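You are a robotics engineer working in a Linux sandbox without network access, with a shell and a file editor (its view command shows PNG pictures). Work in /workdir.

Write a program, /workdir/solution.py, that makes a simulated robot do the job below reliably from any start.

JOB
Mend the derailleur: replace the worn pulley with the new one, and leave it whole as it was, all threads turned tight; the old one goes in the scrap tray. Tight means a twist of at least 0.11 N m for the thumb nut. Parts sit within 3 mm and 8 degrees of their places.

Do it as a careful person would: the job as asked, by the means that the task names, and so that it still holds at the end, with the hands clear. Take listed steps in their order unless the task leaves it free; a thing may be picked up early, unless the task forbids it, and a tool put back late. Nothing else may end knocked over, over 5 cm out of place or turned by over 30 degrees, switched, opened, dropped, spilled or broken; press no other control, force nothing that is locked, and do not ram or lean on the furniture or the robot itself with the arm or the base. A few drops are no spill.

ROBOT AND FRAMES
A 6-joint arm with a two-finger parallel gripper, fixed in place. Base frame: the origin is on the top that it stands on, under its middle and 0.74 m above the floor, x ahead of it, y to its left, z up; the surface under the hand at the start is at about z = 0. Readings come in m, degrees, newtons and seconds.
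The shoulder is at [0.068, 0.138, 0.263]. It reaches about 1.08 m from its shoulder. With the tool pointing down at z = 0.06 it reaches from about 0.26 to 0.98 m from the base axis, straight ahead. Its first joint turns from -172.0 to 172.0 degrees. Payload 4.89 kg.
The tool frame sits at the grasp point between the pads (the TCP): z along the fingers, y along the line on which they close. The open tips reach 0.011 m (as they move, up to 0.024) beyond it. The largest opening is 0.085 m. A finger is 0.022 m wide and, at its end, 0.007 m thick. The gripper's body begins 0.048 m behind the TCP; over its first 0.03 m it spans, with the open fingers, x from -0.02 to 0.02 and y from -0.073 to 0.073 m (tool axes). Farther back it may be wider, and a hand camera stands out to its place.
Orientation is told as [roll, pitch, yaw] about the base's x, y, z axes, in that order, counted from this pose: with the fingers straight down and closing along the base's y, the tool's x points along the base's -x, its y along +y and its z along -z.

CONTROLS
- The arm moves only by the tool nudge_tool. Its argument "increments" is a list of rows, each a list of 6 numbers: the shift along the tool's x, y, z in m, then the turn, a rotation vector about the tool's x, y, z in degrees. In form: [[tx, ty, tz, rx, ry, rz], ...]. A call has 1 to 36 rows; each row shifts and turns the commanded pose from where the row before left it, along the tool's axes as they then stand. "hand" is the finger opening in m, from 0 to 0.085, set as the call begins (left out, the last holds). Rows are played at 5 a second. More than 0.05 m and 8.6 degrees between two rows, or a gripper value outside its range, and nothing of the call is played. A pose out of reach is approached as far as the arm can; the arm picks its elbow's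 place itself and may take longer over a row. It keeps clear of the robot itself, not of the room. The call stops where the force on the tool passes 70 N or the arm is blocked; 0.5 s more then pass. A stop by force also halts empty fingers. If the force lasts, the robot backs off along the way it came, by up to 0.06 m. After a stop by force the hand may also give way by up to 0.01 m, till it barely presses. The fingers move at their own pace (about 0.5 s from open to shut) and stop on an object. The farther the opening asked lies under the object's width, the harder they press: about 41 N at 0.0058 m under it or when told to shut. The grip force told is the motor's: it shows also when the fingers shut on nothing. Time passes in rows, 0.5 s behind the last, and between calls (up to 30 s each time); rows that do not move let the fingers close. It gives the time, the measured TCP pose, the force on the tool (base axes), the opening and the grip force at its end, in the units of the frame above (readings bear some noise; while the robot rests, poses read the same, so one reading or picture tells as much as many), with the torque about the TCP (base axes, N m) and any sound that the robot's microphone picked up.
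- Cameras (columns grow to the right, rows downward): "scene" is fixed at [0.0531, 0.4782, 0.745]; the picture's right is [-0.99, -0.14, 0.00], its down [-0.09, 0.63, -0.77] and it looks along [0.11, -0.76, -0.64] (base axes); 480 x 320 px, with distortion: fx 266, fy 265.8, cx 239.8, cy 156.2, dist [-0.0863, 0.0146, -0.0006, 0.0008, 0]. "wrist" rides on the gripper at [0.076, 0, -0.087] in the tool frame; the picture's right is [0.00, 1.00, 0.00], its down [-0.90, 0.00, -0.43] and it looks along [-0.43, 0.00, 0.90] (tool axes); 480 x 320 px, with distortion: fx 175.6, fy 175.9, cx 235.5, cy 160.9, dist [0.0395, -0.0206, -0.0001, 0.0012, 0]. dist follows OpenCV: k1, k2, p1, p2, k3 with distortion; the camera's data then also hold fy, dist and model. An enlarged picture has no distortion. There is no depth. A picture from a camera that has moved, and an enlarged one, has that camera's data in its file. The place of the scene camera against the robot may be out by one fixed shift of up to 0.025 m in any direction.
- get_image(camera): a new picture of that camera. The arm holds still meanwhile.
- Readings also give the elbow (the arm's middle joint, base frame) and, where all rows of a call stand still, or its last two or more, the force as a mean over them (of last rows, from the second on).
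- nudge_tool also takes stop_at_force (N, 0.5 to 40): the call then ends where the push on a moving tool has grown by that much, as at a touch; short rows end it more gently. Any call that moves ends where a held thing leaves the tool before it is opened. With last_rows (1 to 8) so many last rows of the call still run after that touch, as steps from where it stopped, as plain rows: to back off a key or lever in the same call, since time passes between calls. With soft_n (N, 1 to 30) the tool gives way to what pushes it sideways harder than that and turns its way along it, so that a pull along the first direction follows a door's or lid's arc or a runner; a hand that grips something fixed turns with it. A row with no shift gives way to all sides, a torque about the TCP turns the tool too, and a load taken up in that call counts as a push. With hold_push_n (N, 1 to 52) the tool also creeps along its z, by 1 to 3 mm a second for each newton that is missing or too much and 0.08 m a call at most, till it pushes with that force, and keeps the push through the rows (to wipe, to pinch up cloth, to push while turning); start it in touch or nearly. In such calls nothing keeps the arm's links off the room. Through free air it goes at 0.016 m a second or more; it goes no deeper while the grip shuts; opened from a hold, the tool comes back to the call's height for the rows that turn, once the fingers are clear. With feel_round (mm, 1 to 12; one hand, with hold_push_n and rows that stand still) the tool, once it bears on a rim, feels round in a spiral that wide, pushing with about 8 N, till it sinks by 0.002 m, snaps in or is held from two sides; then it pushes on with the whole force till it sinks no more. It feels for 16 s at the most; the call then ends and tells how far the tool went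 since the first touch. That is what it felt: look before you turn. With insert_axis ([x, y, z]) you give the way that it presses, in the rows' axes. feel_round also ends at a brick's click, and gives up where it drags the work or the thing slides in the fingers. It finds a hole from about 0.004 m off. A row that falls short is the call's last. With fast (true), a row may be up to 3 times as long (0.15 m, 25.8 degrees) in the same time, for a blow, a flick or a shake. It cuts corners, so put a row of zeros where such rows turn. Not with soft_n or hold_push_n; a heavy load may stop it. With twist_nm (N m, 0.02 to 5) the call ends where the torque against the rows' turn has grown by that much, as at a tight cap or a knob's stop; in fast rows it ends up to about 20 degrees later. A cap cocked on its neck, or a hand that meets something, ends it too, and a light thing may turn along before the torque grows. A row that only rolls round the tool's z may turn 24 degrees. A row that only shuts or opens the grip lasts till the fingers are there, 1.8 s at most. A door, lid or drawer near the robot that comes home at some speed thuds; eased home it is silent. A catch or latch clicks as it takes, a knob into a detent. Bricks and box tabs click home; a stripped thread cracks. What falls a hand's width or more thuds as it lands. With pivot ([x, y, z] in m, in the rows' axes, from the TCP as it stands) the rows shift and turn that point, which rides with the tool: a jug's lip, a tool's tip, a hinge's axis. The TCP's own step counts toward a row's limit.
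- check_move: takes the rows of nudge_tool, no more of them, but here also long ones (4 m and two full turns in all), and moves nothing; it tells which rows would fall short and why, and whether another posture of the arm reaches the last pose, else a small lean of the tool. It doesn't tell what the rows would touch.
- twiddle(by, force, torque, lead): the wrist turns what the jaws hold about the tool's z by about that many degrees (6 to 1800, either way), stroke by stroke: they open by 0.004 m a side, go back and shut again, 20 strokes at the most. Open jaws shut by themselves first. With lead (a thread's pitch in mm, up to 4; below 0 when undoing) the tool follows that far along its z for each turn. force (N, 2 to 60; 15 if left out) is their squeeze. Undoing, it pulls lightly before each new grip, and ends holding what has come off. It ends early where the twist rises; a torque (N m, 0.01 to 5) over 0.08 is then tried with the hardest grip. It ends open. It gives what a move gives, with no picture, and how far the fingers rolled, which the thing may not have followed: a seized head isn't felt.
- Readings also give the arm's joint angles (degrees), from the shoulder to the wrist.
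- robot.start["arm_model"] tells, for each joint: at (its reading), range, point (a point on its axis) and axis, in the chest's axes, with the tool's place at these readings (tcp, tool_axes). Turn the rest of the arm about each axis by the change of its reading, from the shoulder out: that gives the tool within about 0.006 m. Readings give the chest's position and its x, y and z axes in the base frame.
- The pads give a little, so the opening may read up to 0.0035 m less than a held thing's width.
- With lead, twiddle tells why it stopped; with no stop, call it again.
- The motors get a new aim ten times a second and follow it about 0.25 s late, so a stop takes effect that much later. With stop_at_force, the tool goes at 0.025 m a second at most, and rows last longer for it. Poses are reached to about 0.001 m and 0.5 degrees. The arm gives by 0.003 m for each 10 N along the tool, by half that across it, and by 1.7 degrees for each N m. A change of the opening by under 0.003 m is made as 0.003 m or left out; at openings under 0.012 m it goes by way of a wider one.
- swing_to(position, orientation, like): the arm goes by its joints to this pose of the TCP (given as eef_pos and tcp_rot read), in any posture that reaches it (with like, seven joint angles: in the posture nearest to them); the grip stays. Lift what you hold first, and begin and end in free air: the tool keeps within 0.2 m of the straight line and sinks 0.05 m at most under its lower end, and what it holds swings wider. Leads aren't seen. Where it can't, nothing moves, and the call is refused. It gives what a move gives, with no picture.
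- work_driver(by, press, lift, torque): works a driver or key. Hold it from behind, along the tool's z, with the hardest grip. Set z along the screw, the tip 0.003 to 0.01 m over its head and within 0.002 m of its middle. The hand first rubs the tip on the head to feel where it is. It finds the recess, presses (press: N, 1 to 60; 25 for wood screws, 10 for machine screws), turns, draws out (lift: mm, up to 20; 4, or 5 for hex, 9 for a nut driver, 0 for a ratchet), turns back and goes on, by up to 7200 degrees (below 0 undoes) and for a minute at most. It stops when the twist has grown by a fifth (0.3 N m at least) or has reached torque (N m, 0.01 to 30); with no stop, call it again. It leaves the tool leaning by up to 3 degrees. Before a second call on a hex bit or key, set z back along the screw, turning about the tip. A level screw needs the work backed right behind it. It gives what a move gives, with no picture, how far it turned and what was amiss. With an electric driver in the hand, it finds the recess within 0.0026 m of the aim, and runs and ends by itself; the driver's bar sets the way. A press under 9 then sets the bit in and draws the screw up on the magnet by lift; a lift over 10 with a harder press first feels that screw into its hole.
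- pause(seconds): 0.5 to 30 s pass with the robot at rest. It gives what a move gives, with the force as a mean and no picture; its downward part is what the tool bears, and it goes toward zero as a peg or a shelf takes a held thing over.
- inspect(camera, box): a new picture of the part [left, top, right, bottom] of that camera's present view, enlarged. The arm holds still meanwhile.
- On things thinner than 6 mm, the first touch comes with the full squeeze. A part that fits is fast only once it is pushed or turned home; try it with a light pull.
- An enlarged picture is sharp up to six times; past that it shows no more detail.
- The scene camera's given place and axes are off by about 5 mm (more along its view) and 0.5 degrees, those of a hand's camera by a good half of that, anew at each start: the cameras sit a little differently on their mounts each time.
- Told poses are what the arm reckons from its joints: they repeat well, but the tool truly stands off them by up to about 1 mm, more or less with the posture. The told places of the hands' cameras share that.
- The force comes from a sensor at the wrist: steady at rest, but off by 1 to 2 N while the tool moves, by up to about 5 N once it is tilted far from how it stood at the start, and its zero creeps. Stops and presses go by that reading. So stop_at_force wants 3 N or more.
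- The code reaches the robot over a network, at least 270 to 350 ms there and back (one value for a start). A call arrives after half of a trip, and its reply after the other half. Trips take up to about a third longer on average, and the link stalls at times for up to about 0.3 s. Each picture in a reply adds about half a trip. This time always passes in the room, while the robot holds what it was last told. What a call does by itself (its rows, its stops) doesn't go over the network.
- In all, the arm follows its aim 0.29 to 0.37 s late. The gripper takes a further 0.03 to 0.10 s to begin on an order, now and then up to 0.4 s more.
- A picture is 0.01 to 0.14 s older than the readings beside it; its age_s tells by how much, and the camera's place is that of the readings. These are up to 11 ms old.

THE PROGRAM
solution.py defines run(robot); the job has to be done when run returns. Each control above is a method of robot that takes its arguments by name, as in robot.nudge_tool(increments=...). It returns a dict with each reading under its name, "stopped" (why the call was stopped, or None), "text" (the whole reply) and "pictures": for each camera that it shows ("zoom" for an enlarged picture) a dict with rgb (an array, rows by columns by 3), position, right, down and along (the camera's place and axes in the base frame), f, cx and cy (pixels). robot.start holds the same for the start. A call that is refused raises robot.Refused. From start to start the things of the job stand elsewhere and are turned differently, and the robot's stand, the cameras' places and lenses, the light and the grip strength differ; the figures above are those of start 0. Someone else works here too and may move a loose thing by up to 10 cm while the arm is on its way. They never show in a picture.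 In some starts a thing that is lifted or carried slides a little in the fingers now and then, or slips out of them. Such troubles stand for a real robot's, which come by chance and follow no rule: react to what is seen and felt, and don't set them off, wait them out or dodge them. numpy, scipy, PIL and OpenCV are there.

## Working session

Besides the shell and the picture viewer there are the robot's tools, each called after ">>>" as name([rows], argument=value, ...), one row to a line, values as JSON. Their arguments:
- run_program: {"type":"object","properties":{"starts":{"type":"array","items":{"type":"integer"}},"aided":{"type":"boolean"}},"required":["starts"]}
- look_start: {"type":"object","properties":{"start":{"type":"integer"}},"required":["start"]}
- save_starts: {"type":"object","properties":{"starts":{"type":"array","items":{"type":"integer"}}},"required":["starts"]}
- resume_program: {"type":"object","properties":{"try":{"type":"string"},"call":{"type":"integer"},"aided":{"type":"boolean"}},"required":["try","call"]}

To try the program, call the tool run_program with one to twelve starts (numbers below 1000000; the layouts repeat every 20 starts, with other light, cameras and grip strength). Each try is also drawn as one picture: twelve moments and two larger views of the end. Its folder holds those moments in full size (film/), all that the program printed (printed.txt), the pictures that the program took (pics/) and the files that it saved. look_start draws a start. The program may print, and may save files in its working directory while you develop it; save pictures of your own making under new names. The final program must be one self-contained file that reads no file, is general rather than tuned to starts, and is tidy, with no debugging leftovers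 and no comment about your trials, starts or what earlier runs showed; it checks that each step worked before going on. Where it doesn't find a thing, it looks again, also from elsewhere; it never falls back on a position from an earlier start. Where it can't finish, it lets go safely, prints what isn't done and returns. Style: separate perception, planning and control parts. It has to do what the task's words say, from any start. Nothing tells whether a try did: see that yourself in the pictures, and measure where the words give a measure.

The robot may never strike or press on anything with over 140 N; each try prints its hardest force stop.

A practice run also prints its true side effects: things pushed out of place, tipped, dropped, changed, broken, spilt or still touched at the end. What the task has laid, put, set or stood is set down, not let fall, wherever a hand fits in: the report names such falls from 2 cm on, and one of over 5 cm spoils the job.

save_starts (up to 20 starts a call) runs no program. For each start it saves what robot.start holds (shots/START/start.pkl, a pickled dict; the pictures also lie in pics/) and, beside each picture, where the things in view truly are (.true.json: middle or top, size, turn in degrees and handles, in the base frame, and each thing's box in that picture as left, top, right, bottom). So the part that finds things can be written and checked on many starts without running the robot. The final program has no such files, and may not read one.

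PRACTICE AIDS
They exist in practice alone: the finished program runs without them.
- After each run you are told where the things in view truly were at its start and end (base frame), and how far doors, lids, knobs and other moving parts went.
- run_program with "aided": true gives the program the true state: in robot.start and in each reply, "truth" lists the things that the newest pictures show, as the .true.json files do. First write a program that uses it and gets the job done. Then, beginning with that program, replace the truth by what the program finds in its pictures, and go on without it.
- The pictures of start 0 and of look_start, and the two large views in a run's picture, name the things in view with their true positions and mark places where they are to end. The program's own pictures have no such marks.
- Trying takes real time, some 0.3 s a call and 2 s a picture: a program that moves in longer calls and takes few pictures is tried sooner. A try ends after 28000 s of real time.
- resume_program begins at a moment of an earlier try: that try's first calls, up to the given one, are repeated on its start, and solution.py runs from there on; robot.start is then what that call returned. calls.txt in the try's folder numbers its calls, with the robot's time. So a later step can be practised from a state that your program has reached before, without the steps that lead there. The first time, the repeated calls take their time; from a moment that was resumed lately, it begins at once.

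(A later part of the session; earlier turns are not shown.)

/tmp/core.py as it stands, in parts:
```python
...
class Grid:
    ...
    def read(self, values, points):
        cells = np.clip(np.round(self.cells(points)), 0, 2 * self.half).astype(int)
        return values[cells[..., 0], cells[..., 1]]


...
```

```bash
cd /workdir && cat src/f_plan.py src/g_control.py dev/suffix.py dev/build.py dev/lib.py
```

```text
# ======================================================================================
# Planning
# ======================================================================================

TRAVEL_FLOOR = 0.036        # nothing travels lower than this, so that it clears any loose thing
LITTER_HEIGHT = 0.03


@dataclass
class Stance:
    """A pose of the tool: pointing down, but for a pitch that raises the camera's side."""
    place: np.ndarray
    yaw: float
    pitch: float = 0.0

    @property
    def axes(self):
        return turned('z', self.yaw) @ turned('y', self.pitch) @ TOOL_DOWN

    @property
    def pose(self):
        return Pose(self.place, self.axes)

    def at(self, z):
        return Stance(at_height(self.place, z), self.yaw, self.pitch)

    def toward(self, other, share):
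        return Stance(self.place + share * (other.place - self.place),
                      self.yaw + share * (other.yaw - self.yaw), self.pitch + share * (other.pitch - self.pitch))


def wrist_yaw(yaw, place):
    """The yaw counted so that the wrist's last joint is within its one turn at this place."""
    middle = bearing(place) - np.degrees(np.arcsin(0.137 / max(np.hypot(*place[:2]), 0.2)))
    return middle + wrap(yaw - middle)


def hand_points(opening):
    """Points on the undersides of fingers, links and camera, in the tool frame."""
    points = []
    for low, high in [*hand_boxes(opening), CAMERA_BOX]:
        xs, ys = (np.linspace(low[k], high[k], int((high[k] - low[k]) / 0.006) + 2) for k in (0, 1))
        points += [(x, y, high[2]) for x in xs for y in ys]
    return np.array(points)


class Terrain:
    """The heights of what stands on the bench."""

    def __init__(self, grid, heights):
        self.grid, self.widened = grid, {0.0: heights}

    def under(self, points, margin):
        """The greatest height within the margin of each point."""
        if margin not in self.widened:
            self.widened[margin] = cv2.dilate(self.widened[0.0], disc(margin, self.grid))
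        return self.grid.read(self.widened[margin], points)

    def lowest(self, stance, body, margin):
        """The TCP's height at which the body, points in the tool frame, would touch."""
        offsets = body @ stance.axes.T
        return float(np.max(self.under(stance.place + offsets, margin) - offsets[:, 2]))

    def cruising(self, stance, body):
        """A safe height for the TCP to move about at."""
        hang = -np.min(body @ stance.axes[2])
        return max(self.lowest(stance, body, 0.014) + 0.007, TRAVEL_FLOOR + hang)

    def room(self, stance, body):
        """The widest margin that the body keeps from everything at this stance; below zero if it touches."""
        for margin in (0.016, 0.01, 0.006, 0.004, 0.002, 0.0):
            if self.lowest(stance, body, margin) < stance.place[2] + 0.0005:
                return margin
        return -1.0

    def route(self, start, goal, body, floor):
        """Stances along the straight way to the goal, raised over whatever stands there."""
        count = int(max(apart(start.place, goal.place) / 0.02, abs(goal.yaw - start.yaw) / 8)) + 1
        track = [start.toward(goal, k / count) for k in range(count + 1)]
        safe = ndimage.maximum_filter1d([self.cruising(stance, body) for stance in track], 3)
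        return [stance.at(max(z, stance.place[2], floor)) for stance, z in zip(track, safe)] + [goal]


class Site:
    """What is known of the bench round the derailleur."""

    def __init__(self, frame, parts):
        self.place_derailleur(frame)
        self.grid = Grid(frame.outward((0.08, 0.03, 0.0)), 0.42, 0.002)
        self.known = np.zeros(self.grid.points().shape[:2], np.uint8)
        self.tray, self.parts = None, parts

    def place_derailleur(self, frame):
        self.frame, self.studs = frame, frame.outward(STUDS)

    def seat(self, part):
        """The pose that a part has on the derailleur."""
        if part.kind is PLATE:
            return Pose.level(at_height(self.studs.mean(0), PLATE_SEAT), bearing(self.studs[0] - self.studs[1]))
        return Pose.level(at_height(self.studs[part.stud], NUT_SEAT if part.kind is NUT else PULLEY_SEAT),
                          self.frame.yaw)

    def sits_home(self, part):
        seat = self.seat(part)
        return (apart(part.pose.place, seat.place) < 0.002 and part.pose.place[2] < seat.place[2] + 0.0015
                and part.pose.tilt < 5 and (part.kind.round or abs(wrap(part.pose.yaw - seat.yaw, 180)) < 3))

    def nearest_stud(self, place):
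        return int(np.argmin([apart(place, stud) for stud in self.studs]))

    def on_stud(self, pose):
        return (apart(pose.place, self.studs[self.nearest_stud(pose.place)]) < 0.004
                and 0.03 < pose.place[2] < STUD_TOP + 0.005)

    def on_bench(self, place, radius):
        """Whether a fair share of a ring round the place is known bench."""
        return self.grid.read(self.known, round_loop(radius, 36, place[:2])).mean() > 0.3

    def hides_twin(self, part, pose, eye):
        """Whether another part of the same look lies on the line of sight through this pose."""
        sight = (pose.place - eye) / np.linalg.norm(pose.place - eye)
        return any(np.linalg.norm(np.cross(other.pose.place - eye, sight)) < 0.45 * part.kind.width
                   for other in self.parts if other is not part and other.kind is part.kind and other.pose)

    def at_rest(self, part, pose, eye):
        """A seen pose, moved along the line of sight to the exact height of the floor that it lies flat on."""
        if part.kind is PLATE and abs(wrap(pose.yaw - part.pose.yaw)) > 90:
            pose = Pose(pose.place, pose.axes @ turned('z', 180))
        z = self.floor_at(pose.place) + part.kind.height / 2
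        if pose.tilt > 5 or abs(pose.place[2] - z) > 0.003:
            return pose
        return Pose.level(eye + (pose.place - eye) * (eye[2] - z) / (eye[2] - pose.place[2]), pose.yaw)

    def in_tray(self, pose):
        inside = np.abs(self.tray.inward(pose.place)[:2]) < np.array(TRAY_SIZE) / 2 - 0.015
        return bool(inside.all()) and pose.place[2] < TRAY_RIM - 0.008

    def floor_at(self, place):
        """The height of the level surface under a place: bench, stand or the tray's floor."""
        if np.all(np.abs(self.frame.inward(place) - STAND_MIDDLE)[:2] < np.array(STAND_SIZE) / 2):
            return STAND_TOP
        if self.tray is not None and np.all(np.abs(self.tray.inward(place)[:2]) < np.array(TRAY_SIZE) / 2):
            return TRAY_FLOOR
        return 0.0

    def corners(self, points):
        return np.round(self.grid.cells(points)[:, ::-1] * 16).astype(np.int32)

    def paint(self, image, points, value):
        """Raises the image to the value within the convex hull of the points."""
        layer = cv2.fillConvexPoly(np.zeros(image.shape, np.uint8), cv2.convexHull(self.corners(points)), 1, shift=4)
        image[layer > 0] = np.maximum(image[layer > 0], value)

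    def stand_loop(self, margin=0.0):
        loop = oblong_loop(*(np.array(STAND_SIZE) + 2 * margin), margin + 0.002, 120)
        return self.frame.outward(raised(loop, 0) + STAND_MIDDLE)

    def tray_loop(self, margin=0.0):
        return self.tray.outward(raised(oblong_loop(*(np.array(TRAY_SIZE) + 2 * margin), 0.01, 120), 0))

    def note_bench(self, view):
        self.known |= bare_bench(view, self.grid)
        self.paint(self.known, self.stand_loop(0.025), 1)

    def note_things(self):
        """Counts the places of the tray and the parts, with their shadows, as bench."""
        self.paint(self.known, self.tray_loop(0.02), 1)
        for part in self.parts:
            if part.pose is not None:
                self.paint(self.known, part.pose.outward(part.kind.hull() * 1.5), 1)

    def strange_heights(self):
        """Heights for what is neither bench nor a known thing. Small patches count as low litter;
        a large one may rise as steeply as the lines of sight that passed it."""
        strange = opened(self.known == 0, 0.004, self.grid)
        inward = ndimage.distance_transform_edt(opened(strange, 0.026, self.grid)) * self.grid.step
        return np.minimum(LITTER_HEIGHT * strange + inward / 0.4, 0.29).astype(np.float32)

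    def terrain(self, without=None):
        heights = self.strange_heights()
        self.paint(heights, self.stand_loop(), STAND_TOP)
        for one, other, radius, top in DERAILLEUR_BARS:
            loop = np.vstack([round_loop(radius, 24, one), round_loop(radius, 24, other)])
            self.paint(heights, self.frame.outward(raised(loop, 0)), top)
        if self.tray is not None:
            tray = np.zeros_like(heights)
            cv2.fillConvexPoly(tray, self.corners(self.tray_loop(0.002)), TRAY_RIM, shift=4)
            cv2.fillConvexPoly(tray, self.corners(self.tray_loop(-0.004)), TRAY_FLOOR, shift=4)
            heights = np.maximum(heights, tray)
        for part in self.parts:
            if part is not without and part.pose is not None:
                self.paint_part(heights, part)
        return Terrain(self.grid, heights)

    def paint_part(self, heights, part):
        hull = part.pose.outward(part.kind.hull())
        top = hull[:, 2].max()
        if part.kind is PLATE and part.pose.tilt < 10:
            self.paint(heights, part.pose.outward(raised(oblong_loop(0.036, 0.006, 0.001, 40), 0)), top)
            top -= 0.009
        self.paint(heights, hull, top)


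def parking_spots(site, part, near):
    """Free places on the bench for a part, the handiest first: beside the cage, away from the linkage."""
    terrain = site.terrain(without=part)
    wish = site.frame.outward((np.clip(site.frame.inward(near)[0], -0.04, 0.04), 0.06, 0.0))
    if site.floor_at(near) != STAND_TOP:
        wish = near
    spots = Grid(wish, 0.24, 0.012).points().reshape(-1, 3)
    reach = np.hypot(spots[:, 0], spots[:, 1])
    run = site.frame.axes[:, 0] * (part.kind.length - part.kind.width) / 2
    free = (reach > 0.35) & (reach < 0.82)
    for share in (-1, 0, 1):
        free &= terrain.under(spots + share * run, round(part.kind.width / 2 + 0.036, 3)) == 0
    spots = spots[free]
    behind = site.frame.inward(spots)[:, 1] < 0
    return spots[np.argsort(np.linalg.norm(spots - at_height(wish, 0), axis=1) + 0.15 * behind)]


def grasp_stance(part, floor, yaw):
    """The stance at which the closed fingers hold the part as deep as is right for it."""
    tips = max(part.pose.place[2] - part.kind.grip_depth, floor + 0.001)
    return Stance(at_height(part.pose.place, tips + finger_reach(part.kind.grip_width)),
                  wrist_yaw(yaw, part.pose.place))


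def grasps(site, part, wished_yaw):
    """Ways to take a part, as stances with the opening to come down with; the roomiest first."""
    terrain, kind, found = site.terrain(without=part), part.kind, []
    yaws = part.pose.yaw + kind.grip_yaws
    if kind.round and part.pose.tilt > 12:
        yaws = bearing(part.pose.axes[:, 2]) + np.array([0.0, 180.0, -15.0, 15.0, 165.0, 195.0])
    for spare in (0.013, 0.007):
        body = hand_points(kind.grip_width + spare)
        for yaw in yaws:
            stance = grasp_stance(part, site.floor_at(part.pose.place), yaw)
            room = terrain.room(stance, body)
            if room >= 0:
                merit = room + spare - 0.00004 * abs(wrap(yaw - wished_yaw))
                found.append((merit, stance, kind.grip_width + spare))
    return [(stance, opening) for _, stance, opening in sorted(found, key=lambda item: -item[0])]


def stance_for(hold, place, yaw, pitch=0.0):
    """The stance that brings the middle of a held part to a place."""
    stance = Stance(np.zeros(3), wrist_yaw(yaw, place), pitch)
    return Stance(place - stance.axes @ hold.place, stance.yaw, pitch)


def yaw_for(hold, yaw):
    """The tool's yaw that gives a held part this yaw."""
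    return yaw - hold.carried_by(Stance(np.zeros(3), 0.0).pose).yaw


def lookout(target, height, yaw):
    """A stance from which the wrist camera sees the target in front of the fingers."""
    behind = 0.076 - (height + 0.087 - target[2]) * np.tan(np.radians(12))
    return Stance(at_height(target + behind * heading(yaw), height), wrist_yaw(yaw, target))


# ======================================================================================
# Control
# ======================================================================================

class Trouble(Exception):
    """Something stands in the way of the step at hand."""


class LetGo(Exception):
    """The part is out of the hand but not where it belongs, and has to be taken again."""


STILL = [0.0] * 6


def stepped(pose, row):
    return Pose(pose.outward(row[:3]), pose.axes @ Rotation.from_rotvec(row[3:], degrees=True).as_matrix())


class Arm:
    """Moves the tool by increments and keeps account of the pose that it has been told."""

    def __init__(self, robot):
        self.robot, self.reading = robot, robot.start
        self.aim = self.tool
        self.yaw = wrist_yaw(self.reading['tcp_rot'][2], self.aim.place)
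        self.carried_width = None

    @property
    def tool(self):
        turn = Rotation.from_euler('xyz', self.reading['tcp_rot'], degrees=True).as_matrix()
        return Pose(np.array(self.reading['eef_pos'], float), turn @ TOOL_DOWN)

    @property
    def stance(self):
        return Stance(self.aim.place, self.yaw, float(np.degrees(np.arcsin(self.aim.axes[2, 0]))))

    @property
    def opening(self):
        return float(np.clip(self.reading['width'], 0, WIDEST))

    @property
    def force(self):
        return np.array(self.reading.get('mean force', self.reading['wrist_force']), float)

    @property
    def torque(self):
        return float(self.reading['wrist_torque'][2])

    def rows(self, stances, step, turn):
        """Rows through the stances. They are rounded as the robot rounds them, so no error builds up."""
        rows, aim, last = [], self.aim, self.stance
        for stance in stances:
            count = int(max(np.linalg.norm(stance.place - last.place) / step,
                            np.hypot(stance.yaw - last.yaw, stance.pitch - last.pitch) / turn) - 1e-6) + 1
            for k in range(1, count + 1):
                change = last.toward(stance, k / count).pose.relative_to(aim)
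                row = [*np.round(change.place, 4), *np.round(Rotation.from_matrix(change.axes).as_rotvec(degrees=True), 1)]
                if any(row):
                    rows.append([float(value) for value in row])
                    aim = stepped(aim, row)
            last = stance
        return rows

    def can_follow(self, stances):
        rows = self.rows(stances, 0.2, 45)
        return len(rows) <= 36 and 'would fall short' not in self.robot.check_move(increments=rows or [STILL])

    def aim_at(self, pose):
        self.yaw += wrap(bearing(pose.axes[:, 1]) - 90 - self.yaw)
        self.aim = pose

    def play(self, rows, **options):
        """Plays rows and tells whether a touch ended them. Any other stop raises."""
        start = self.aim.place
        self.reading = self.robot.nudge_tool(increments=rows, **options)
        for row in rows:
            self.aim_at(stepped(self.aim, row))
        stopped = self.reading['stopped'] or ''
        short = any(key.startswith('out of reach') for key in self.reading)
        touched = 'as much as was asked' in stopped
        if touched:
            line = self.aim.place - start
            share = np.clip((self.tool.place - start) @ line / max(line @ line, 1e-12), 0, 1)
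            self.aim = Pose(start + share * line, self.aim.axes)
        elif stopped or short:
            self.aim_at(self.tool)
        if 'left the tool' in stopped or self.opening < (self.carried_width or 0) - 0.004:
            if self.carried_width:
                self.carried_width = None
                raise LetGo('it slipped out of the fingers')
        elif short:
            raise Trouble('a pose is out of reach')
        elif stopped and not touched:
            raise Trouble('the arm was ' + stopped)
        return touched

    def follow(self, stances, step=0.04, **options):
        rows = self.rows(stances, step, 8) or [STILL]
        return any(self.play(rows[k:k + 36], **options) for k in range(0, len(rows), 36))

    def settle(self, place):
        """Takes up the level error that the joints' friction leaves."""
        for _ in range(3):
            error = at_height(place - self.tool.place, 0)
            if np.linalg.norm(error) < 0.0004:
                break
            self.follow([Stance(self.aim.place + 0.8 * error, self.yaw, self.stance.pitch)])

    def feel_to(self, z, force, step=0.002):
        """Goes straight up or down to a height, and tells whether it met something on the way."""
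        return self.follow([self.stance.at(z)], step, stop_at_force=force)

    def give_way(self, free_force):
        """Shifts the way that the tool is being pushed sideways."""
        shift = np.clip(at_height(self.force - free_force, 0) * 0.0002, -0.0015, 0.0015)
        self.follow([Stance(self.aim.place + shift, self.yaw, self.stance.pitch)])

    def grip(self, opening):
        self.play([STILL, STILL], hand=float(np.clip(opening, 0, WIDEST)))

    def stroke(self, yaw, opening, z=None, pull=0.0):
        """Sets the fingers, then the height, turns to a yaw, and may end with a pull upward."""
        count = max(1, int(np.ceil(abs(yaw - self.yaw) / 23.9)))
        rows = [STILL]
        if z is not None and abs(z - self.aim.place[2]) > 0.0004:
            rows.append([0.0, 0.0, round(float(self.aim.place[2] - z), 4), 0.0, 0.0, 0.0])
        rows += [[0.0] * 5 + [round(float(self.yaw - yaw) / count, 1)]] * count
        if pull:
            rows += [[0.0, 0.0, -pull, 0.0, 0.0, 0.0], STILL, STILL]
        self.play(rows, hand=opening)

    def mean_torque(self, count):
        torques = [self.torque]
        for _ in range(count - 1):
            self.play([STILL])
            torques.append(self.torque)
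        return float(np.mean(torques))


class Eye:
    """The wrist camera, with what has been learnt of its mount and its colour cast."""

    def __init__(self, robot, arm):
        self.robot, self.arm = robot, arm
        self.mount, self.white = np.zeros(6), np.ones(3)
        self.blank = View(robot.start['pictures']['wrist'])
        self.on_tool = self.blank.camera.relative_to(arm.tool)

    def view(self, picture):
        return View(picture, self.arm.tool, self.arm.opening, self.mount, self.white)

    def wide(self):
        return self.view(self.robot.get_image(camera='wrist')['pictures']['wrist'])

    def balanced(self, centre):
        """A wide view, from which the colour cast is taken anew."""
        picture = self.robot.get_image(camera='wrist')['pictures']['wrist']
        self.white = bench_white(View(picture, self.arm.tool, self.arm.opening), Grid(centre, 0.3, 0.005))
        return self.view(picture)

    def enlarged(self, place, radius):
        """The enlarged picture that shows at least this radius round a place."""
        tool = self.arm.tool
        self.blank.camera = remounted(self.on_tool.carried_by(tool), tool, self.mount)
        size = np.array(self.blank.rgb.shape[1::-1])
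        half = size * np.clip(radius / max(self.blank.pixel_size(place), 1e-6) / size[1], 1 / 12, 1 / 2)
        middle = np.clip(self.blank.project(place)[0], half, size - half)
        box = [int(round(edge)) for edge in (*(middle - half), *(middle + half))]
        return self.robot.inspect(camera='wrist', box=box)['pictures']['zoom']

    def close(self, place, radius):
        return self.view(self.enlarged(place, radius))




# ---- DEV ----
import pickle as _pk, traceback as _tb, time as _time
_LOG=[]
class _Rec:
    def __init__(s,r): s._r=r;s.start=r.start;s.Refused=r.Refused;_LOG.append(('start',{},r.start))
    def __getattr__(s,n):
        def f(**k):
            rep=getattr(s._r,n)(**k);_LOG.append((n,k,{a:b for a,b in rep.items() if a not in('text','chest axes','elbow')}));return rep
        return f
def _fmt(x):
    if isinstance(x,Pose): return 'P%s y%.1f t%.1f'%(np.round(x.place*1e3,1).tolist(),x.yaw,x.tilt)
    if isinstance(x,Stance): return 'S%s y%.1f p%.0f'%(np.round(x.place*1e3,1).tolist(),x.yaw,x.pitch)
    if isinstance(x,Part): return x.name[4:]
    if isinstance(x,np.ndarray): return str(np.round(x*1e3,1).tolist())
    if isinstance(x,(list,tuple)): return '['+', '.join(_fmt(y) for y in x[:4])+']'
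    if isinstance(x,(float,np.floating)): return '%.4g'%x
    if callable(x): return x.__name__
    return '' if isinstance(x,View) else str(x)
_TXT=[];_D=[0]
def _wrap(name):
    f=getattr(Job,name)
    def g(s,*a,**k):
        i=len(_TXT);_TXT.append('%s#%d t%.0f %s(%s)'%(' '*_D[0],len(_LOG),s.arm.reading['time_s'],name,', '.join(_fmt(x) for x in a)));_D[0]+=1
        try:
            r=f(s,*a,**k);_TXT[i]+=' -> '+_fmt(r)
            if name=='see_hold': _TXT[i]+=' hold %s world %s F%s w%.4f g%s'%(np.round(s.hold.place*1e3,1).tolist(),_fmt(s.hold.carried_by(s.arm.tool)),s.arm.force.tolist(),s.arm.opening,s.arm.reading['gripper_force'])
            if name=='measure_derailleur': _TXT[i]+=' mount %s %s'%(_fmt(s.eye.mount),_fmt(s.site.frame))
            if name in('survey','find_tray'): _TXT[i]+=' tray '+_fmt(s.site.tray)
            return r
        except BaseException as e: _TXT[i]+=' !! %r'%e;raise
        finally: _D[0]-=1
    setattr(Job,name,g)
for _n in [n for n in vars(Job) if not n.startswith('_') and n not in('body','terrain','above','steps','rise','stroke_range','locate','loosen','lookouts','overlook','travel','choose_grasp','mounting_yaw','release')]: _wrap(_n)
_run=run
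def run(robot):
    t=_time.process_time()
    try: _run(HOOK(_Rec(robot)))
    except BaseException: _TXT.append(_tb.format_exc());print(_tb.format_exc()[-600:])
    finally:
        _TXT.append('cpu %.0f s'%(_time.process_time()-t));_pk.dump(_LOG,open('log.pkl','wb'));open('steps.txt','w').write('\n'.join(_TXT)+'\n')
def HOOK(r): return r
import glob,sys
src=''.join(open(f).read() for f in sorted(glob.glob('/workdir/src/[a-z]_*.py')))
if 'final' not in sys.argv:
    src+=open('/workdir/dev/suffix.py').read()
    for f in sys.argv[1:]: src+=open(f).read()
compile(src,'solution.py','exec');open('/workdir/solution.py','w').write(src);print(src.count('\n'),'lines')
import pickle,glob,sys,types,numpy as np,cv2
def module(pat='src/[a-z]_*.py'):
    src=''.join(open(f).read() for f in sorted(glob.glob('/workdir/'+pat)))
    open('/tmp/core.py','w').write(src)
    sys.path.insert(0,'/tmp');import core;return core
S=module()
from scipy.spatial.transform import Rotation as Rot
R0=np.diag([-1.,1.,-1.])
def tool(p,rpy): return S.Pose(np.array(p,float),Rot.from_euler('xyz',rpy,degrees=True).as_matrix()@R0)
RUNS=['010_start9','011_start107','011_start112','011_start113','011_start101','011_start116']
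def log(r): return pickle.load(open('/workdir/runs/'+r+'/log.pkl','rb'))
def view(e,**k): return S.View(e['pic'],tool(e['p'],e['rpy']),e['w'],**k)
def truth(e,name): return [x for x in e['truth'] if x['name']==name and 'centre' in x]
def tpose(t): return S.Pose.level(t['centre'],t['yaw'])
def shot(i):
    import json
    st=pickle.load(open('/workdir/shots/%d/start.pkl'%i,'rb'));th={}
    for f in glob.glob('/workdir/shots/%d/pics/*.true.json'%i):
        for t in json.load(open(f))['things']:
            if 'centre' in t: th[t['name']]=t
    return st,th
def sheet(out,ims,cols=4,sc=0.8):
    from PIL import Image,ImageDraw
    H,W=int(ims[0][1].shape[0]*sc),int(ims[0][1].shape[1]*sc)
    M=Image.new('RGB',(W*cols,H*((len(ims)+cols-1)//cols)))
    for i,(t,a) in enumerate(ims):
        im=Image.fromarray(np.clip(a,0,255).astype(np.uint8)).convert('RGB').resize((W,H),Image.LANCZOS)
        ImageDraw.Draw(im).text((3,3),t,fill=(255,255,0));M.paste(im,(W*(i%cols),H*(i//cols)))
    M.save('/workdir/pics/'+out)
def draw(v,outline,pose,gain=1.5):
    im=np.clip(v.rgb*gain,0,255).astype(np.uint8).copy()
    P=pose.outward(S.outline_in_view(outline,pose,v));px=v.project(P)[0];ok=v.shows(P)
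    for p,o in zip(px,ok):
        cv2.circle(im,tuple(int(round(x*16)) for x in np.clip(p,-1e4,1e4)),12,(0,255,255) if o else (255,0,255),-1,cv2.LINE_AA,4)
    return im
```

```bash
cd /workdir && cat src/h_job.py
```

```text
SURVEY_HEIGHT = 0.35        # of the TCP, over everything that stands on the bench
TRIES = 5
STROKE = 36.0               # the fingers keep clear of the plate's rib this far to either side
NUT_OPEN, NUT_LIGHT, NUT_FIRM = 0.029, 0.018, 0.0136
TIGHT, TIGHT_ENOUGH = 0.165, 0.13       # N m, aimed at and accepted


class Job:
    def __init__(self, robot):
        self.robot = robot
        self.arm = Arm(robot)
        self.eye = Eye(robot, self.arm)
        self.site = None
        self.nuts = [Part('the first thumb nut', NUT, stud=0), Part('the second thumb nut', NUT, stud=1)]
        self.plate = Part('the cage plate', PLATE)
        self.worn = Part('the worn pulley', WORN_PULLEY)
        self.new = Part('the new pulley', NEW_PULLEY)
        self.held = self.hold = None        # the part in the hand, and its pose in the tool frame

    def steps(self):
        """What is to be done, as pairs of words and action."""
        def move(part, put):
            return lambda: self.move(part, put)

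        return [('find the derailleur', self.find_derailleur),
                ('find the new pulley and the scrap tray', self.survey),
                ('measure the derailleur', self.measure_derailleur),
                *((f'take off {part.name}', move(part, self.park)) for part in (*self.nuts, self.plate)),
                ('check where the scrap tray is', self.find_tray),
                ('lay the worn pulley in the scrap tray', move(self.worn, self.scrap)),
                ('fit the new pulley', move(self.new, self.mount)),
                ('put the cage plate back', move(self.plate, self.mount)),
                *((f'put back and tighten {nut.name}', move(nut, self.mount)) for nut in self.nuts[::-1]),
                ('check the scrap tray', self.check_scrap)]

    # ---- Getting about ----

    def body(self, opening=0.0):
        """The undersides of the hand, at its present opening and at another, and of what it holds."""
        points = [hand_points(self.arm.opening), hand_points(max(opening, self.arm.opening))]
        if self.held:
            points.append(self.hold.outward(self.held.kind.hull()))
        return np.vstack(points)

    def terrain(self):
        return self.site.terrain(without=self.held)

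    def above(self, stance, opening=0.0):
        """The stance, raised to a safe height if it is lower."""
        return stance.at(max(stance.place[2], self.terrain().cruising(stance, self.body(opening))))

    def rise(self):
        self.arm.follow([self.above(self.arm.stance)], 0.015)

    def travel(self, goal, opening=None):
        """Goes to a stance in free air, as low as is safe, and tells whether the arm could."""
        start = self.arm.stance
        if self.site is None:
            routes = [[start.at(goal.place[2]), goal]]
        else:
            terrain, body = self.terrain(), self.body(opening or 0.0)
            routes = (terrain.route(start, goal, body, floor) for floor in (0.0, 0.11, 0.2))
        for route in routes:
            if self.arm.can_follow(route[:1] + route[1:-2:3] + route[-2:]):
                self.arm.follow(route, **({} if opening is None else {'hand': opening}))
                return True
        return False

    def overlook(self, target, height):
        """Brings the camera over a place, and tells whether the arm could."""
        for yaw in (self.arm.yaw, bearing(target), bearing(target) - 60, bearing(target) + 60):
            stance = lookout(target, height, yaw)
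            if self.travel(self.above(stance, WIDEST) if self.site else stance, None if self.held else WIDEST):
                return True
        return False

    def lookouts(self, place):
        """Places and heights to search from: near a place at first, then all over the site."""
        spread = ((0.0, 0.08), (0.2, 0.05), (0.1, 0.22), (0.1, -0.08), (-0.12, 0.12), (0.33, 0.0))
        return ([(place, 0.14), (place, 0.25)]
                + [(self.site.frame.outward((*offset, 0.0)), 0.27) for offset in spread])

    # ---- Finding things ----

    def find_derailleur(self):
        """Follows up what the first pictures show, else sweeps the bench, till the two nuts are made out."""
        leads = []
        for name, tool in (('scene', None), ('wrist', self.arm.tool)):
            picture = self.robot.start['pictures'][name]
            white = bench_white(View(picture, tool, self.arm.opening), Grid((0, 0), 0.9, 0.01))
            leads += derailleur_sightings(View(picture, tool, self.arm.opening, white=white))
        leads = [frame for _, frame in sorted(leads, key=lambda lead: -lead[0])][:1] + [
            Pose.level(0.55 * heading(yaw), yaw) for yaw in (0, -50, 50, -100, 100, -25, 25)]
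        self.arm.follow([self.arm.stance.at(max(SURVEY_HEIGHT, self.arm.stance.place[2]))], hand=WIDEST)
        followed = []
        while leads:
            lead = leads.pop(0)
            if not (self.travel(lookout(lead.place, SURVEY_HEIGHT, lead.yaw)) or self.overlook(lead.place, SURVEY_HEIGHT)):
                continue
            followed.append(lead)
            view = self.eye.balanced(lead.place)
            for _, frame in derailleur_sightings(view)[:2]:
                if apart(frame.place, lead.place) < 0.06:
                    frame = self.see_nuts(frame)
                    if frame is not None:
                        self.site = Site(frame, [*self.nuts, self.plate, self.worn, self.new])
                        self.site.note_bench(view)
                        return
                elif len(followed) < 14 and all(apart(frame.place, old.place) > 0.04 for old in followed):
                    leads.insert(0, frame)
                    break
        raise Trouble('no derailleur is in sight')

    def see_nuts(self, frame):
        """The derailleur's frame as its two nuts give it, or None if they are not there."""
        view, places = self.eye.close(at_height(frame.place, NUT_SEAT), 0.06), []
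        for stud in STUDS:
            poses = (see_part(NUT, view, rough)
                     for rough in part_sightings(NUT, view, frame.outward(stud), 0.025, NUT_SEAT))
            places += [pose.place for pose in poses if pose is not None][:1]
        if len(places) < 2 or abs(apart(*places) - apart(*STUDS)) > 0.005:
            return None
        return Pose.level(at_height(np.mean(places, 0), 0), bearing(places[0] - places[1]))

    def survey(self):
        """Maps the bench from high up and notes the new pulley and the scrap tray."""
        site = self.site
        for count, offset in enumerate(((0.18, 0.03), (0.05, 0.12), (0.15, -0.08), (0.33, 0.05), (-0.1, 0.1))):
            target = site.frame.outward((*offset, 0.0))
            if self.overlook(target, SURVEY_HEIGHT):
                view = self.eye.wide()
                site.note_bench(view)
                site.tray = self.sight_tray(view, target) or site.tray
                self.new.pose = next(iter(self.sight_part(self.new, view, target)), self.new.pose)
            if count and site.tray is not None and self.new.pose is not None:
                site.note_things()
                return
        raise Trouble('the scrap tray is not in sight' if site.tray is None else 'the new pulley is not in sight')

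    def measure_derailleur(self):
        """Looks at the nuts from several sides, which also gives the camera's error on its mount,
        and tells the worn pulley by its rust."""
        site, sights, rust = self.site, [], np.zeros(2)
        place = at_height(site.frame.place, 0.11)
        middle = wrist_yaw(site.frame.yaw, place)
        self.travel(self.above(Stance(place + 0.04 * UP, middle)))
        stances = [self.above(Stance(place, middle + turn)) for turn in range(60, -121, -30)]
        stances = [stance for stance in stances if self.arm.can_follow([stance])]
        for stance in stances[::max(1, (len(stances) - 1) // 2)]:
            if not self.travel(stance):
                continue
            for number in (0, 1):
                guess = Pose.level(at_height(site.studs[number], NUT_SEAT))
                picture = self.eye.enlarged(guess.place, 0.028)
                view = self.eye.view(picture)
                for rough in part_sightings(NUT, view, guess.place, 0.02, NUT_SEAT)[:1]:
                    pose = see_part(NUT, view, rough)
                    if pose is not None:
                        sights.append((number, view.tool, View(picture).camera, view.camera.inward(pose.place)))
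                        rust[number] += rustiness(view, pose.place)
            if len(sights) >= 2:
                self.eye.mount, frame = solve_mount(sights, site.frame)
                site.place_derailleur(frame)
        if len(sights) < 3 or len({sight[0] for sight in sights}) < 2:
            raise Trouble('the thumb nuts are not to be made out')
        if rust.max() < 0.2 or rust.min() > rust.max() / 2:
            raise Trouble('it does not show which pulley is worn')
        self.worn.stud = self.new.stud = int(np.argmax(rust))
        sound = Part('the sound pulley', WORN_PULLEY, stud=1 - self.worn.stud)
        site.parts.append(sound)
        for part in (*self.nuts, self.plate, self.worn, sound):
            part.pose = site.seat(part)

    def sight_tray(self, view, centre):
        poses = (see_tray(view, rough) for rough in tray_sightings(view, centre, 0.3)
                 if self.site.on_bench(rough.place, 0.09))
        return next((pose for pose in poses if pose is not None), None)

    def sight_part(self, part, view, centre):
        """Rough poses that the part may have: on the bench, not printed on something, and not a twin's."""
        return [pose for pose in part_sightings(part.kind, view, centre, 0.3, 0.012)
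                if self.site.on_bench(pose.place, part.kind.length / 2 + 0.02)
                and not self.site.hides_twin(part, pose, view.camera.place)]

    def find_tray(self):
        for target, height in self.lookouts(self.site.tray.place):
            if self.overlook(target, height):
                tray = self.sight_tray(self.eye.wide(), target)
                if tray is not None:
                    self.site.tray = tray
                    return
        raise Trouble('the scrap tray is not to be found')

    def spot(self, part, guess):
        """Looks closely at where the part is thought to be, and gives its pose or None."""
        kind = part.kind
        radius = 0.55 * kind.length + 0.01
        view = self.eye.close(guess.place, radius)
        pose = see_part(kind, view, guess)
        if pose is None:
            roughs = [rough for rough in part_sightings(kind, view, guess.place, radius, guess.place[2])
                      if not self.site.hides_twin(part, rough, view.camera.place)][:2]
            poses = (see(kind, view, rough) for see in (see_part, see_fallen_part) for rough in roughs)
            pose = next((pose for pose in poses if pose is not None), None)
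        if pose is None or self.site.hides_twin(part, pose, view.camera.place):
            return None
        return self.site.at_rest(part, pose, view.camera.place)

    def search(self, part):
        """Finds a part that is not where it was."""
        last = part.pose
        for target, height in self.lookouts(at_height(last.place, 0.0)):
            if not self.overlook(target, height):
                continue
            roughs = self.sight_part(part, self.eye.wide(), target)
            for rough in sorted(roughs, key=lambda pose: apart(pose.place, last.place))[:3]:
                for _ in range(2):
                    pose = self.spot(part, rough) if self.overlook(rough.place, 0.1) else None
                    if pose is not None:
                        part.pose = pose
                        return
                    rough = next((other for other in self.sight_part(part, self.eye.wide(), rough.place)
                                  if apart(other.place, rough.place) < 0.05), None)
                    if rough is None:
                        break
        raise Trouble(f'{part.name} is not to be found')

    def locate(self, part):
        pose = self.spot(part, part.pose)
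        if pose is None:
            self.search(part)
        else:
            part.pose = pose

    def see_hold(self):
        """Measures how the part sits between the pads, and tells whether it could be made out."""
        part = self.held
        view = self.eye.close(self.arm.tool.outward(self.hold.place), 0.5 * part.kind.length + 0.008)
        hold = see_held_part(part.kind, view, self.hold)
        self.hold = hold or self.hold
        return hold is not None

    # ---- Taking and letting go ----

    def move(self, part, put):
        """Takes a part and puts it away; if it gets out of the hand, it is found and taken again."""
        for _ in range(TRIES):
            try:
                self.take(part)
                put(part)
                return
            except LetGo as mishap:
                print(f'{part.name}: {mishap}')
                if self.held:
                    part.pose = self.hold.carried_by(self.arm.tool)
                    self.held = None
                    self.rise()
                    self.search(part)
        raise Trouble(f'{part.name} would not go where it belongs')

    def choose_grasp(self, part):
        if part.kind is NUT and self.site.on_stud(part.pose):
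            return grasp_stance(part, 0.0, self.stroke_range(part.pose.place)[0]), NUT_OPEN
        for stance, opening in grasps(self.site, part, self.arm.yaw)[:24]:
            if self.arm.can_follow([self.arm.stance.at(0.12), stance.at(0.12), stance]):
                return stance, opening
        raise Trouble(f'there is no room to grip {part.name}')

    def take(self, part):
        """Looks at the part from just above, grips it and lifts it clear."""
        for _ in range(2 * TRIES):
            stance, opening = self.choose_grasp(part)
            if not self.travel(self.above(stance, opening), opening):
                raise Trouble(f'{part.name} is out of reach')
            expected, looked_from = part.pose, self.arm.stance
            self.locate(part)
            stance, opening = self.choose_grasp(part)
            if (apart(part.pose.place, expected.place) < 0.012 and abs(stance.yaw - self.arm.yaw) < 25
                    and apart(self.arm.stance.place, looked_from.place) < 0.001
                    and self.grip(part, stance, opening) and self.loosen(part)):
                return
        raise Trouble(f'{part.name} could not be taken')

    def grip(self, part, stance, opening):
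        arm, kind = self.arm, part.kind
        clear = self.terrain().lowest(stance, hand_points(opening), 0.01) + 0.003
        arm.follow([stance.at(arm.stance.place[2]), stance.at(max(clear, stance.place[2]))], 0.01, hand=opening)
        arm.settle(stance.place)
        arm.feel_to(stance.place[2], 6)
        self.free_force = arm.force
        if arm.tool.place[2] < stance.place[2] + 0.003:
            arm.grip(kind.grip_width - 0.008)
            if abs(arm.opening - kind.grip_width) < 0.003:
                self.held, self.hold = part, part.pose.relative_to(arm.tool)
                self.see_hold()
                return True
            arm.grip(opening)
        self.rise()
        return False

    def loosen(self, part):
        """Gets the gripped part off whatever it is on, or lets go of it."""
        if part.kind is NUT and self.site.on_stud(part.pose):
            free = self.wind_off(part)
        else:
            free = self.lift()
        if not free:
            self.release()
        return free

    def lift(self):
        """Draws the held part straight up, or goes back down if it holds fast."""
        arm = self.arm
        low, clear = arm.stance.place[2], self.above(arm.stance).place[2]
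        arm.carried_width = arm.opening
        for _ in range(2):
            if not arm.feel_to(clear, 9, 0.003):
                return True
            arm.feel_to(low, 9)
            arm.give_way(self.free_force)
        arm.carried_width = None
        return False

    def release(self):
        """Opens the fingers where they are and draws them up."""
        part, self.arm.carried_width = self.held, None
        part.pose = self.hold.carried_by(self.arm.tool)
        self.held = None
        self.arm.grip(max(self.arm.opening, part.kind.grip_width) + 0.011)
        self.rise()

    # ---- Putting down ----

    def set_down(self, part, place, yaw):
        """Lowers the held part onto a level place till it bears, and tells whether it was left there."""
        arm = self.arm
        stance = stance_for(self.hold, at_height(place, 0.0), yaw)
        touch = self.terrain().lowest(stance, self.body(), 0.0)
        if not (arm.can_follow([arm.stance.at(0.12), stance.at(0.12), stance.at(touch)])
                and self.travel(self.above(stance))):
            return False
        self.see_hold()
        touch = self.terrain().lowest(arm.stance, self.body(), 0.0)
        if arm.feel_to(touch + 0.005, 4, 0.005) or arm.feel_to(touch - 0.002, 4, 0.0012):
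            if arm.tool.place[2] > touch + 0.006:
                self.rise()
                return False
        self.release()
        self.locate(part)
        return True

    def park(self, part):
        """Leaves the held part on a free place of the bench."""
        refused = []
        yaw = self.arm.yaw
        if part.kind is PLATE:
            yaw += wrap(yaw_for(self.hold, self.site.frame.yaw) - yaw, 180)
        for spot in parking_spots(self.site, part, self.arm.stance.place):
            if len(refused) < 12 and all(apart(spot, other) > 0.035 for other in refused):
                if self.set_down(part, spot, yaw):
                    return
                refused.append(spot)
        raise Trouble(f'there is no free place for {part.name}')

    def scrap(self, part):
        """Lays the held pulley in the middle of the tray, the fingers opening along its length."""
        for _ in range(3):
            tray = self.site.tray
            yaws = sorted((wrist_yaw(tray.yaw + turn, tray.place) for turn in (90, -90)),
                          key=lambda yaw: abs(yaw - self.arm.yaw))
            if any(self.set_down(part, tray.place, yaw) for yaw in yaws[:1]):
                self.find_tray()
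                if not self.site.in_tray(part.pose):
                    raise LetGo('it does not lie in the tray')
                return
            self.find_tray()
        raise Trouble('the pulley cannot be laid in the tray')

    def check_scrap(self):
        self.find_tray()
        self.locate(self.worn)
        if not self.site.in_tray(self.worn.pose):
            self.move(self.worn, self.scrap)

    # ---- Fitting ----

    def mounting_yaw(self, part, seat):
        if part.kind is NUT:
            return self.stroke_range(seat.place)[1]
        terrain, body = self.terrain(), hand_points(part.kind.grip_width + 0.011)
        if part.kind is PLATE:
            yaws = yaw_for(self.hold, seat.yaw) + np.array([0, 180])
        else:
            yaws = seat.yaw + np.array([0, -15, 15, 180, -30, 30])
        for yaw in yaws:
            stance = stance_for(self.hold, seat.place, yaw)
            if ((part.kind is PLATE or terrain.room(stance, body) > 0)
                    and self.arm.can_follow([self.arm.stance.at(0.12), stance.at(0.12), stance])):
                return stance.yaw
        raise Trouble(f'there is no room to fit {part.name}')

    def mount(self, part):
        """Puts the held part on its stud or studs, tightens a nut, and checks how it sits."""
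        seat = self.site.seat(part)
        yaw = self.mounting_yaw(part, seat)
        if not self.travel(self.above(stance_for(self.hold, seat.place, yaw))):
            raise Trouble('the derailleur is out of reach')
        for offset in ((0, 0), (0, 0), (0.001, 0), (-0.001, 0), (0, 0.001), (0, -0.001)):
            if not self.see_hold() or self.hold.carried_by(self.arm.stance.pose).tilt > 4:
                break
            if part.kind is PLATE:
                yaw += wrap(yaw_for(self.hold, seat.yaw) - yaw, 180)
            if self.insert(part, seat.place + (*offset, 0), yaw):
                if part.kind is NUT:
                    self.wind_on()
                self.release()
                self.locate(part)
                if not self.site.sits_home(part):
                    raise LetGo('it does not sit home')
                return
        self.park(part)
        raise LetGo('it was put down for a better grip')

    def insert(self, part, place, yaw):
        """Lowers the held part over the stud, and draws it up again if it does not go on."""
        arm = self.arm
        rest = THREAD_START if part.kind is NUT else place[2]
        over = stance_for(self.hold, at_height(place, STUD_TOP + part.kind.height / 2 + 0.002), yaw)
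        home = stance_for(self.hold, at_height(place, rest), yaw).place[2]
        arm.follow([over.at(arm.stance.place[2]), over], 0.005)
        arm.settle(over.place)
        self.free_force = arm.force
        for _ in range(3):
            before = arm.tool.place[2]
            arm.feel_to(home - 0.0018, 6)
            if arm.tool.place[2] < home + 0.0015 or arm.tool.place[2] > before - 0.001:
                break
            arm.give_way(self.free_force)
        self.see_hold()
        if self.hold.carried_by(arm.tool).place[2] < rest + 0.002:
            return True
        arm.feel_to(self.above(arm.stance).place[2], 15, 0.003)
        return False

    # ---- Turning the nuts ----

    def stroke_range(self, place):
        """The least and greatest yaw between which the hand can turn a nut at this stud."""
        place = at_height(place, NUT_SEAT - NUT.grip_depth + finger_reach(NUT.grip_width))
        for flip in (0, 180):
            middle = Stance(place, wrist_yaw(self.site.frame.yaw + flip, place))
            way = [self.arm.stance.at(0.12), middle.at(0.12), middle]
            ends = [next((middle.yaw + side * (turn - 4) for turn in np.arange(STROKE + 4, 0, -6)
                          if self.arm.can_follow(way + [Stance(place, middle.yaw + side * turn)])), None)
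                    for side in (-1, 1)]
            if None not in ends and ends[1] - ends[0] >= 30:
                return ends
        raise Trouble('the hand cannot turn at this nut')

    def wind_off(self, nut):
        """Undoes the gripped nut stroke by stroke till a light pull lifts it, and tells whether it came."""
        arm, site = self.arm, self.site
        low, high = self.stroke_range(nut.pose.place)
        site.studs[site.nearest_stud(nut.pose.place)] = at_height(self.hold.carried_by(arm.tool).place, 0)
        height, stuck = nut.pose.place[2], 0
        grip_height = arm.stance.place[2] - height
        for _ in range(int(10 * 360 / (high - low))):
            nearly = height > THREAD_START - 0.001
            arm.stroke(high, NUT_FIRM, pull=0.003 * nearly)
            stuck = stuck + 1 if abs(arm.torque) > 0.1 else 0
            if stuck > 5:
                raise Trouble(f'{nut.name} does not turn')
            height = min(height + THREAD_PITCH * (high - low) / 360 * (not stuck), THREAD_START)
            if nearly and arm.force[2] > self.free_force[2] - 2.5 and self.lift():
                return True
            arm.stroke(low, NUT_OPEN, height + grip_height)
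            self.free_force = arm.force
        return False

    def wind_on(self):
        """Runs the nut down with a light grip, which slips before the thread can suffer, then tightens it."""
        arm = self.arm
        low, high = self.stroke_range(arm.stance.place)
        arm.carried_width = None
        height, idle = THREAD_START, [0.0]
        for _ in range(int(10 * 360 / (high - low))):
            arm.stroke(low, NUT_LIGHT)
            bears = arm.torque - np.mean(idle) > 0.06
            height = max(height - THREAD_PITCH * (high - low) / 360, NUT_SEAT)
            z = height - NUT.grip_depth + finger_reach(NUT.grip_width)
            arm.stroke(high, NUT_OPEN, z)
            idle.append(arm.torque)
            if bears:
                if self.tighten(low, np.mean(idle)):
                    self.hold = Pose.level(at_height(arm.tool.place, NUT_SEAT)).relative_to(arm.tool)
                    return
                arm.stroke(high, NUT_OPEN, z)
        self.release()
        raise LetGo('it does not draw tight')

    def tighten(self, low, idle):
        """Turns on in small steps with the hardest grip, and tells whether the twist became tight."""
        twists = []
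        while self.arm.yaw > low + 3:
            self.arm.stroke(max(self.arm.yaw - 5, low), NUT_FIRM)
            twists.append(self.arm.mean_torque(4) - idle)
            if twists[-1] > TIGHT:
                return True
        return np.mean(twists[-3:]) > TIGHT_ENOUGH

    # ---- Ending ----

    def withdraw(self):
        """Leaves nothing in the hand, and takes the hand up and away."""
        if self.held and self.site.on_stud(self.hold.carried_by(self.arm.tool)):
            self.release()
        if self.held:
            self.park(self.held)
        if self.site is not None:
            self.rise()
            self.arm.follow([self.arm.stance.at(max(self.arm.stance.place[2], 0.2))], hand=WIDEST)


def run(robot):
    job = Job(robot)
    steps = job.steps()
    try:
        while steps:
            steps[0][1]()
            steps.pop(0)
        print('The derailleur is mended.')
    except (Trouble, LetGo, robot.Refused) as trouble:
        print(f'Stopped: {trouble}. Not done: ' + '; '.join(words for words, _ in steps) + '.')
    try:
        job.withdraw()
    except (Trouble, LetGo, robot.Refused) as trouble:
        print(f'The hand could not be withdrawn: {trouble}.')
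```

```bash
cd /workdir && python - <<'E'
import re
p='src/h_job.py';s=open(p).read()
s=s.replace("""        self.held = self.hold = None        # the part in the hand, and its pose in the tool frame
""","""        self.held = self.hold = None        # the part in the hand, and its pose in the tool frame
        self.free_force = self.arm.force    # what the wrist reads when nothing pushes on the hand
""")
open(p,'w').write(s)
E
python dev/build.py; ls runs | tail -3
```

```text
1673 lines
011_start113
011_start116
012_start13
```

>>> run_program(starts=[200,201,202])

```text
start 200: the program ran to its end; ended at 846 s after 454 calls; force stops 1, the hardest at 70 N; side effects: none; picture: runs/013_start200/film.png
truly, at the start (base frame, m): upper pulley middle [0.336, -0.09, 0.038], turned 180.0 degrees; new pulley middle [0.55, 0.024, 0.005], turned -42.0 degrees; cage plate middle [0.37, -0.09, 0.049], turned 180.0 degrees; thumb nut middle [0.404, -0.09, 0.052], turned 180.0 degrees; thumb nut middle [0.336, -0.09, 0.052], turned 180.0 degrees; worn pulley middle [0.404, -0.09, 0.038], turned 180.0 degrees; scrap tray top [0.67, -0.07, 0.004], turned 180.0 degrees
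truly, at the end (base frame, m): upper pulley middle [0.336, -0.09, 0.038], turned 180.0 degrees; new pulley middle [0.404, -0.09, 0.038], turned -138.0 degrees; cage plate middle [0.37, -0.09, 0.049], turned -180.0 degrees; thumb nut middle [0.404, -0.09, 0.054], turned -34.0 degrees; thumb nut middle [0.336, -0.09, 0.052], turned -65.0 degrees; worn pulley middle [0.671, -0.071, 0.009], turned -114.0 degrees; scrap tray top [0.67, -0.07, 0.004], turned 180.0 degrees; leaflet middle [0.246, -0.327, 0.133], turned 180.0 degrees; scrap tray middle [0.67, -0.07, 0.014], turned 180.0 degrees
Stopped: the arm was stopped in row 1: the force on the tool passed its limit at 70 N (the readings are from after the stop); the commanded pose is now the measured one. Not done: put back and tighten the first thumb nut; check the scrap tray.

start 201: the program ran to its end; ended at 1463 s after 914 calls; force stops 0; side effects: none; picture: runs/013_start201/film.png
truly, at the start (base frame, m): upper pulley middle [0.386, -0.09, 0.038], turned 180.0 degrees; new pulley middle [0.659, -0.185, 0.005], turned 94.0 degrees; cage plate middle [0.42, -0.09, 0.049], turned 180.0 degrees; thumb nut middle [0.454, -0.09, 0.052], turned 180.0 degrees; thumb nut middle [0.386, -0.09, 0.052], turned 180.0 degrees; worn pulley middle [0.454, -0.09, 0.038], turned 180.0 degrees; scrap tray top [0.599, -0.063, 0.004], turned 144.0 degrees; scrap tray middle [0.599, -0.063, 0.014], turned 144.0 degrees
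truly, at the end (base frame, m): upper pulley middle [0.386, -0.09, 0.038], turned -180.0 degrees; new pulley middle [0.454, -0.09, 0.038], turned 27.0 degrees; cage plate middle [0.42, -0.09, 0.049], turned 180.0 degrees; thumb nut middle [0.454, -0.09, 0.052], turned -106.0 degrees; thumb nut middle [0.386, -0.09, 0.052], turned -81.0 degrees; worn pulley middle [0.599, -0.065, 0.009], turned -151.0 degrees; scrap tray top [0.599, -0.063, 0.004], turned 144.0 degrees; scrap tray middle [0.599, -0.063, 0.014], turned 144.0 degrees; leaflet middle [0.325, -0.33, 0.133], turned -171.0 degrees
The derailleur is mended.

start 202: the program ran to its end; ended at 980 s after 602 calls; force stops 0; side effects: none; picture: runs/013_start202/film.png
truly, at the start (base frame, m): upper pulley middle [0.586, -0.19, 0.038], turned 180.0 degrees; new pulley middle [0.761, -0.206, 0.005], turned 4.0 degrees; cage plate middle [0.62, -0.19, 0.049], turned 180.0 degrees; thumb nut middle [0.654, -0.19, 0.052], turned 180.0 degrees; thumb nut middle [0.586, -0.19, 0.052], turned 180.0 degrees; worn pulley middle [0.654, -0.19, 0.038], turned 180.0 degrees; scrap tray top [0.871, -0.247, 0.004], turned -114.0 degrees; leaflet middle [0.57, -0.427, 0.133], turned -174.0 degrees
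truly, at the end (base frame, m): upper pulley middle [0.586, -0.19, 0.038], turned 180.0 degrees; cage plate middle [0.62, -0.19, 0.049], turned -180.0 degrees; worn pulley middle [0.871, -0.25, 0.009], turned 131.0 degrees; scrap tray top [0.871, -0.247, 0.004], turned -114.0 degrees; scrap tray middle [0.871, -0.247, 0.014], turned -114.0 degrees; leaflet middle [0.57, -0.427, 0.133], turned -174.0 degrees; steel parts dish middle [1.18, -0.53, 0.021], turned -173.0 degrees
The derailleur is mended.
```

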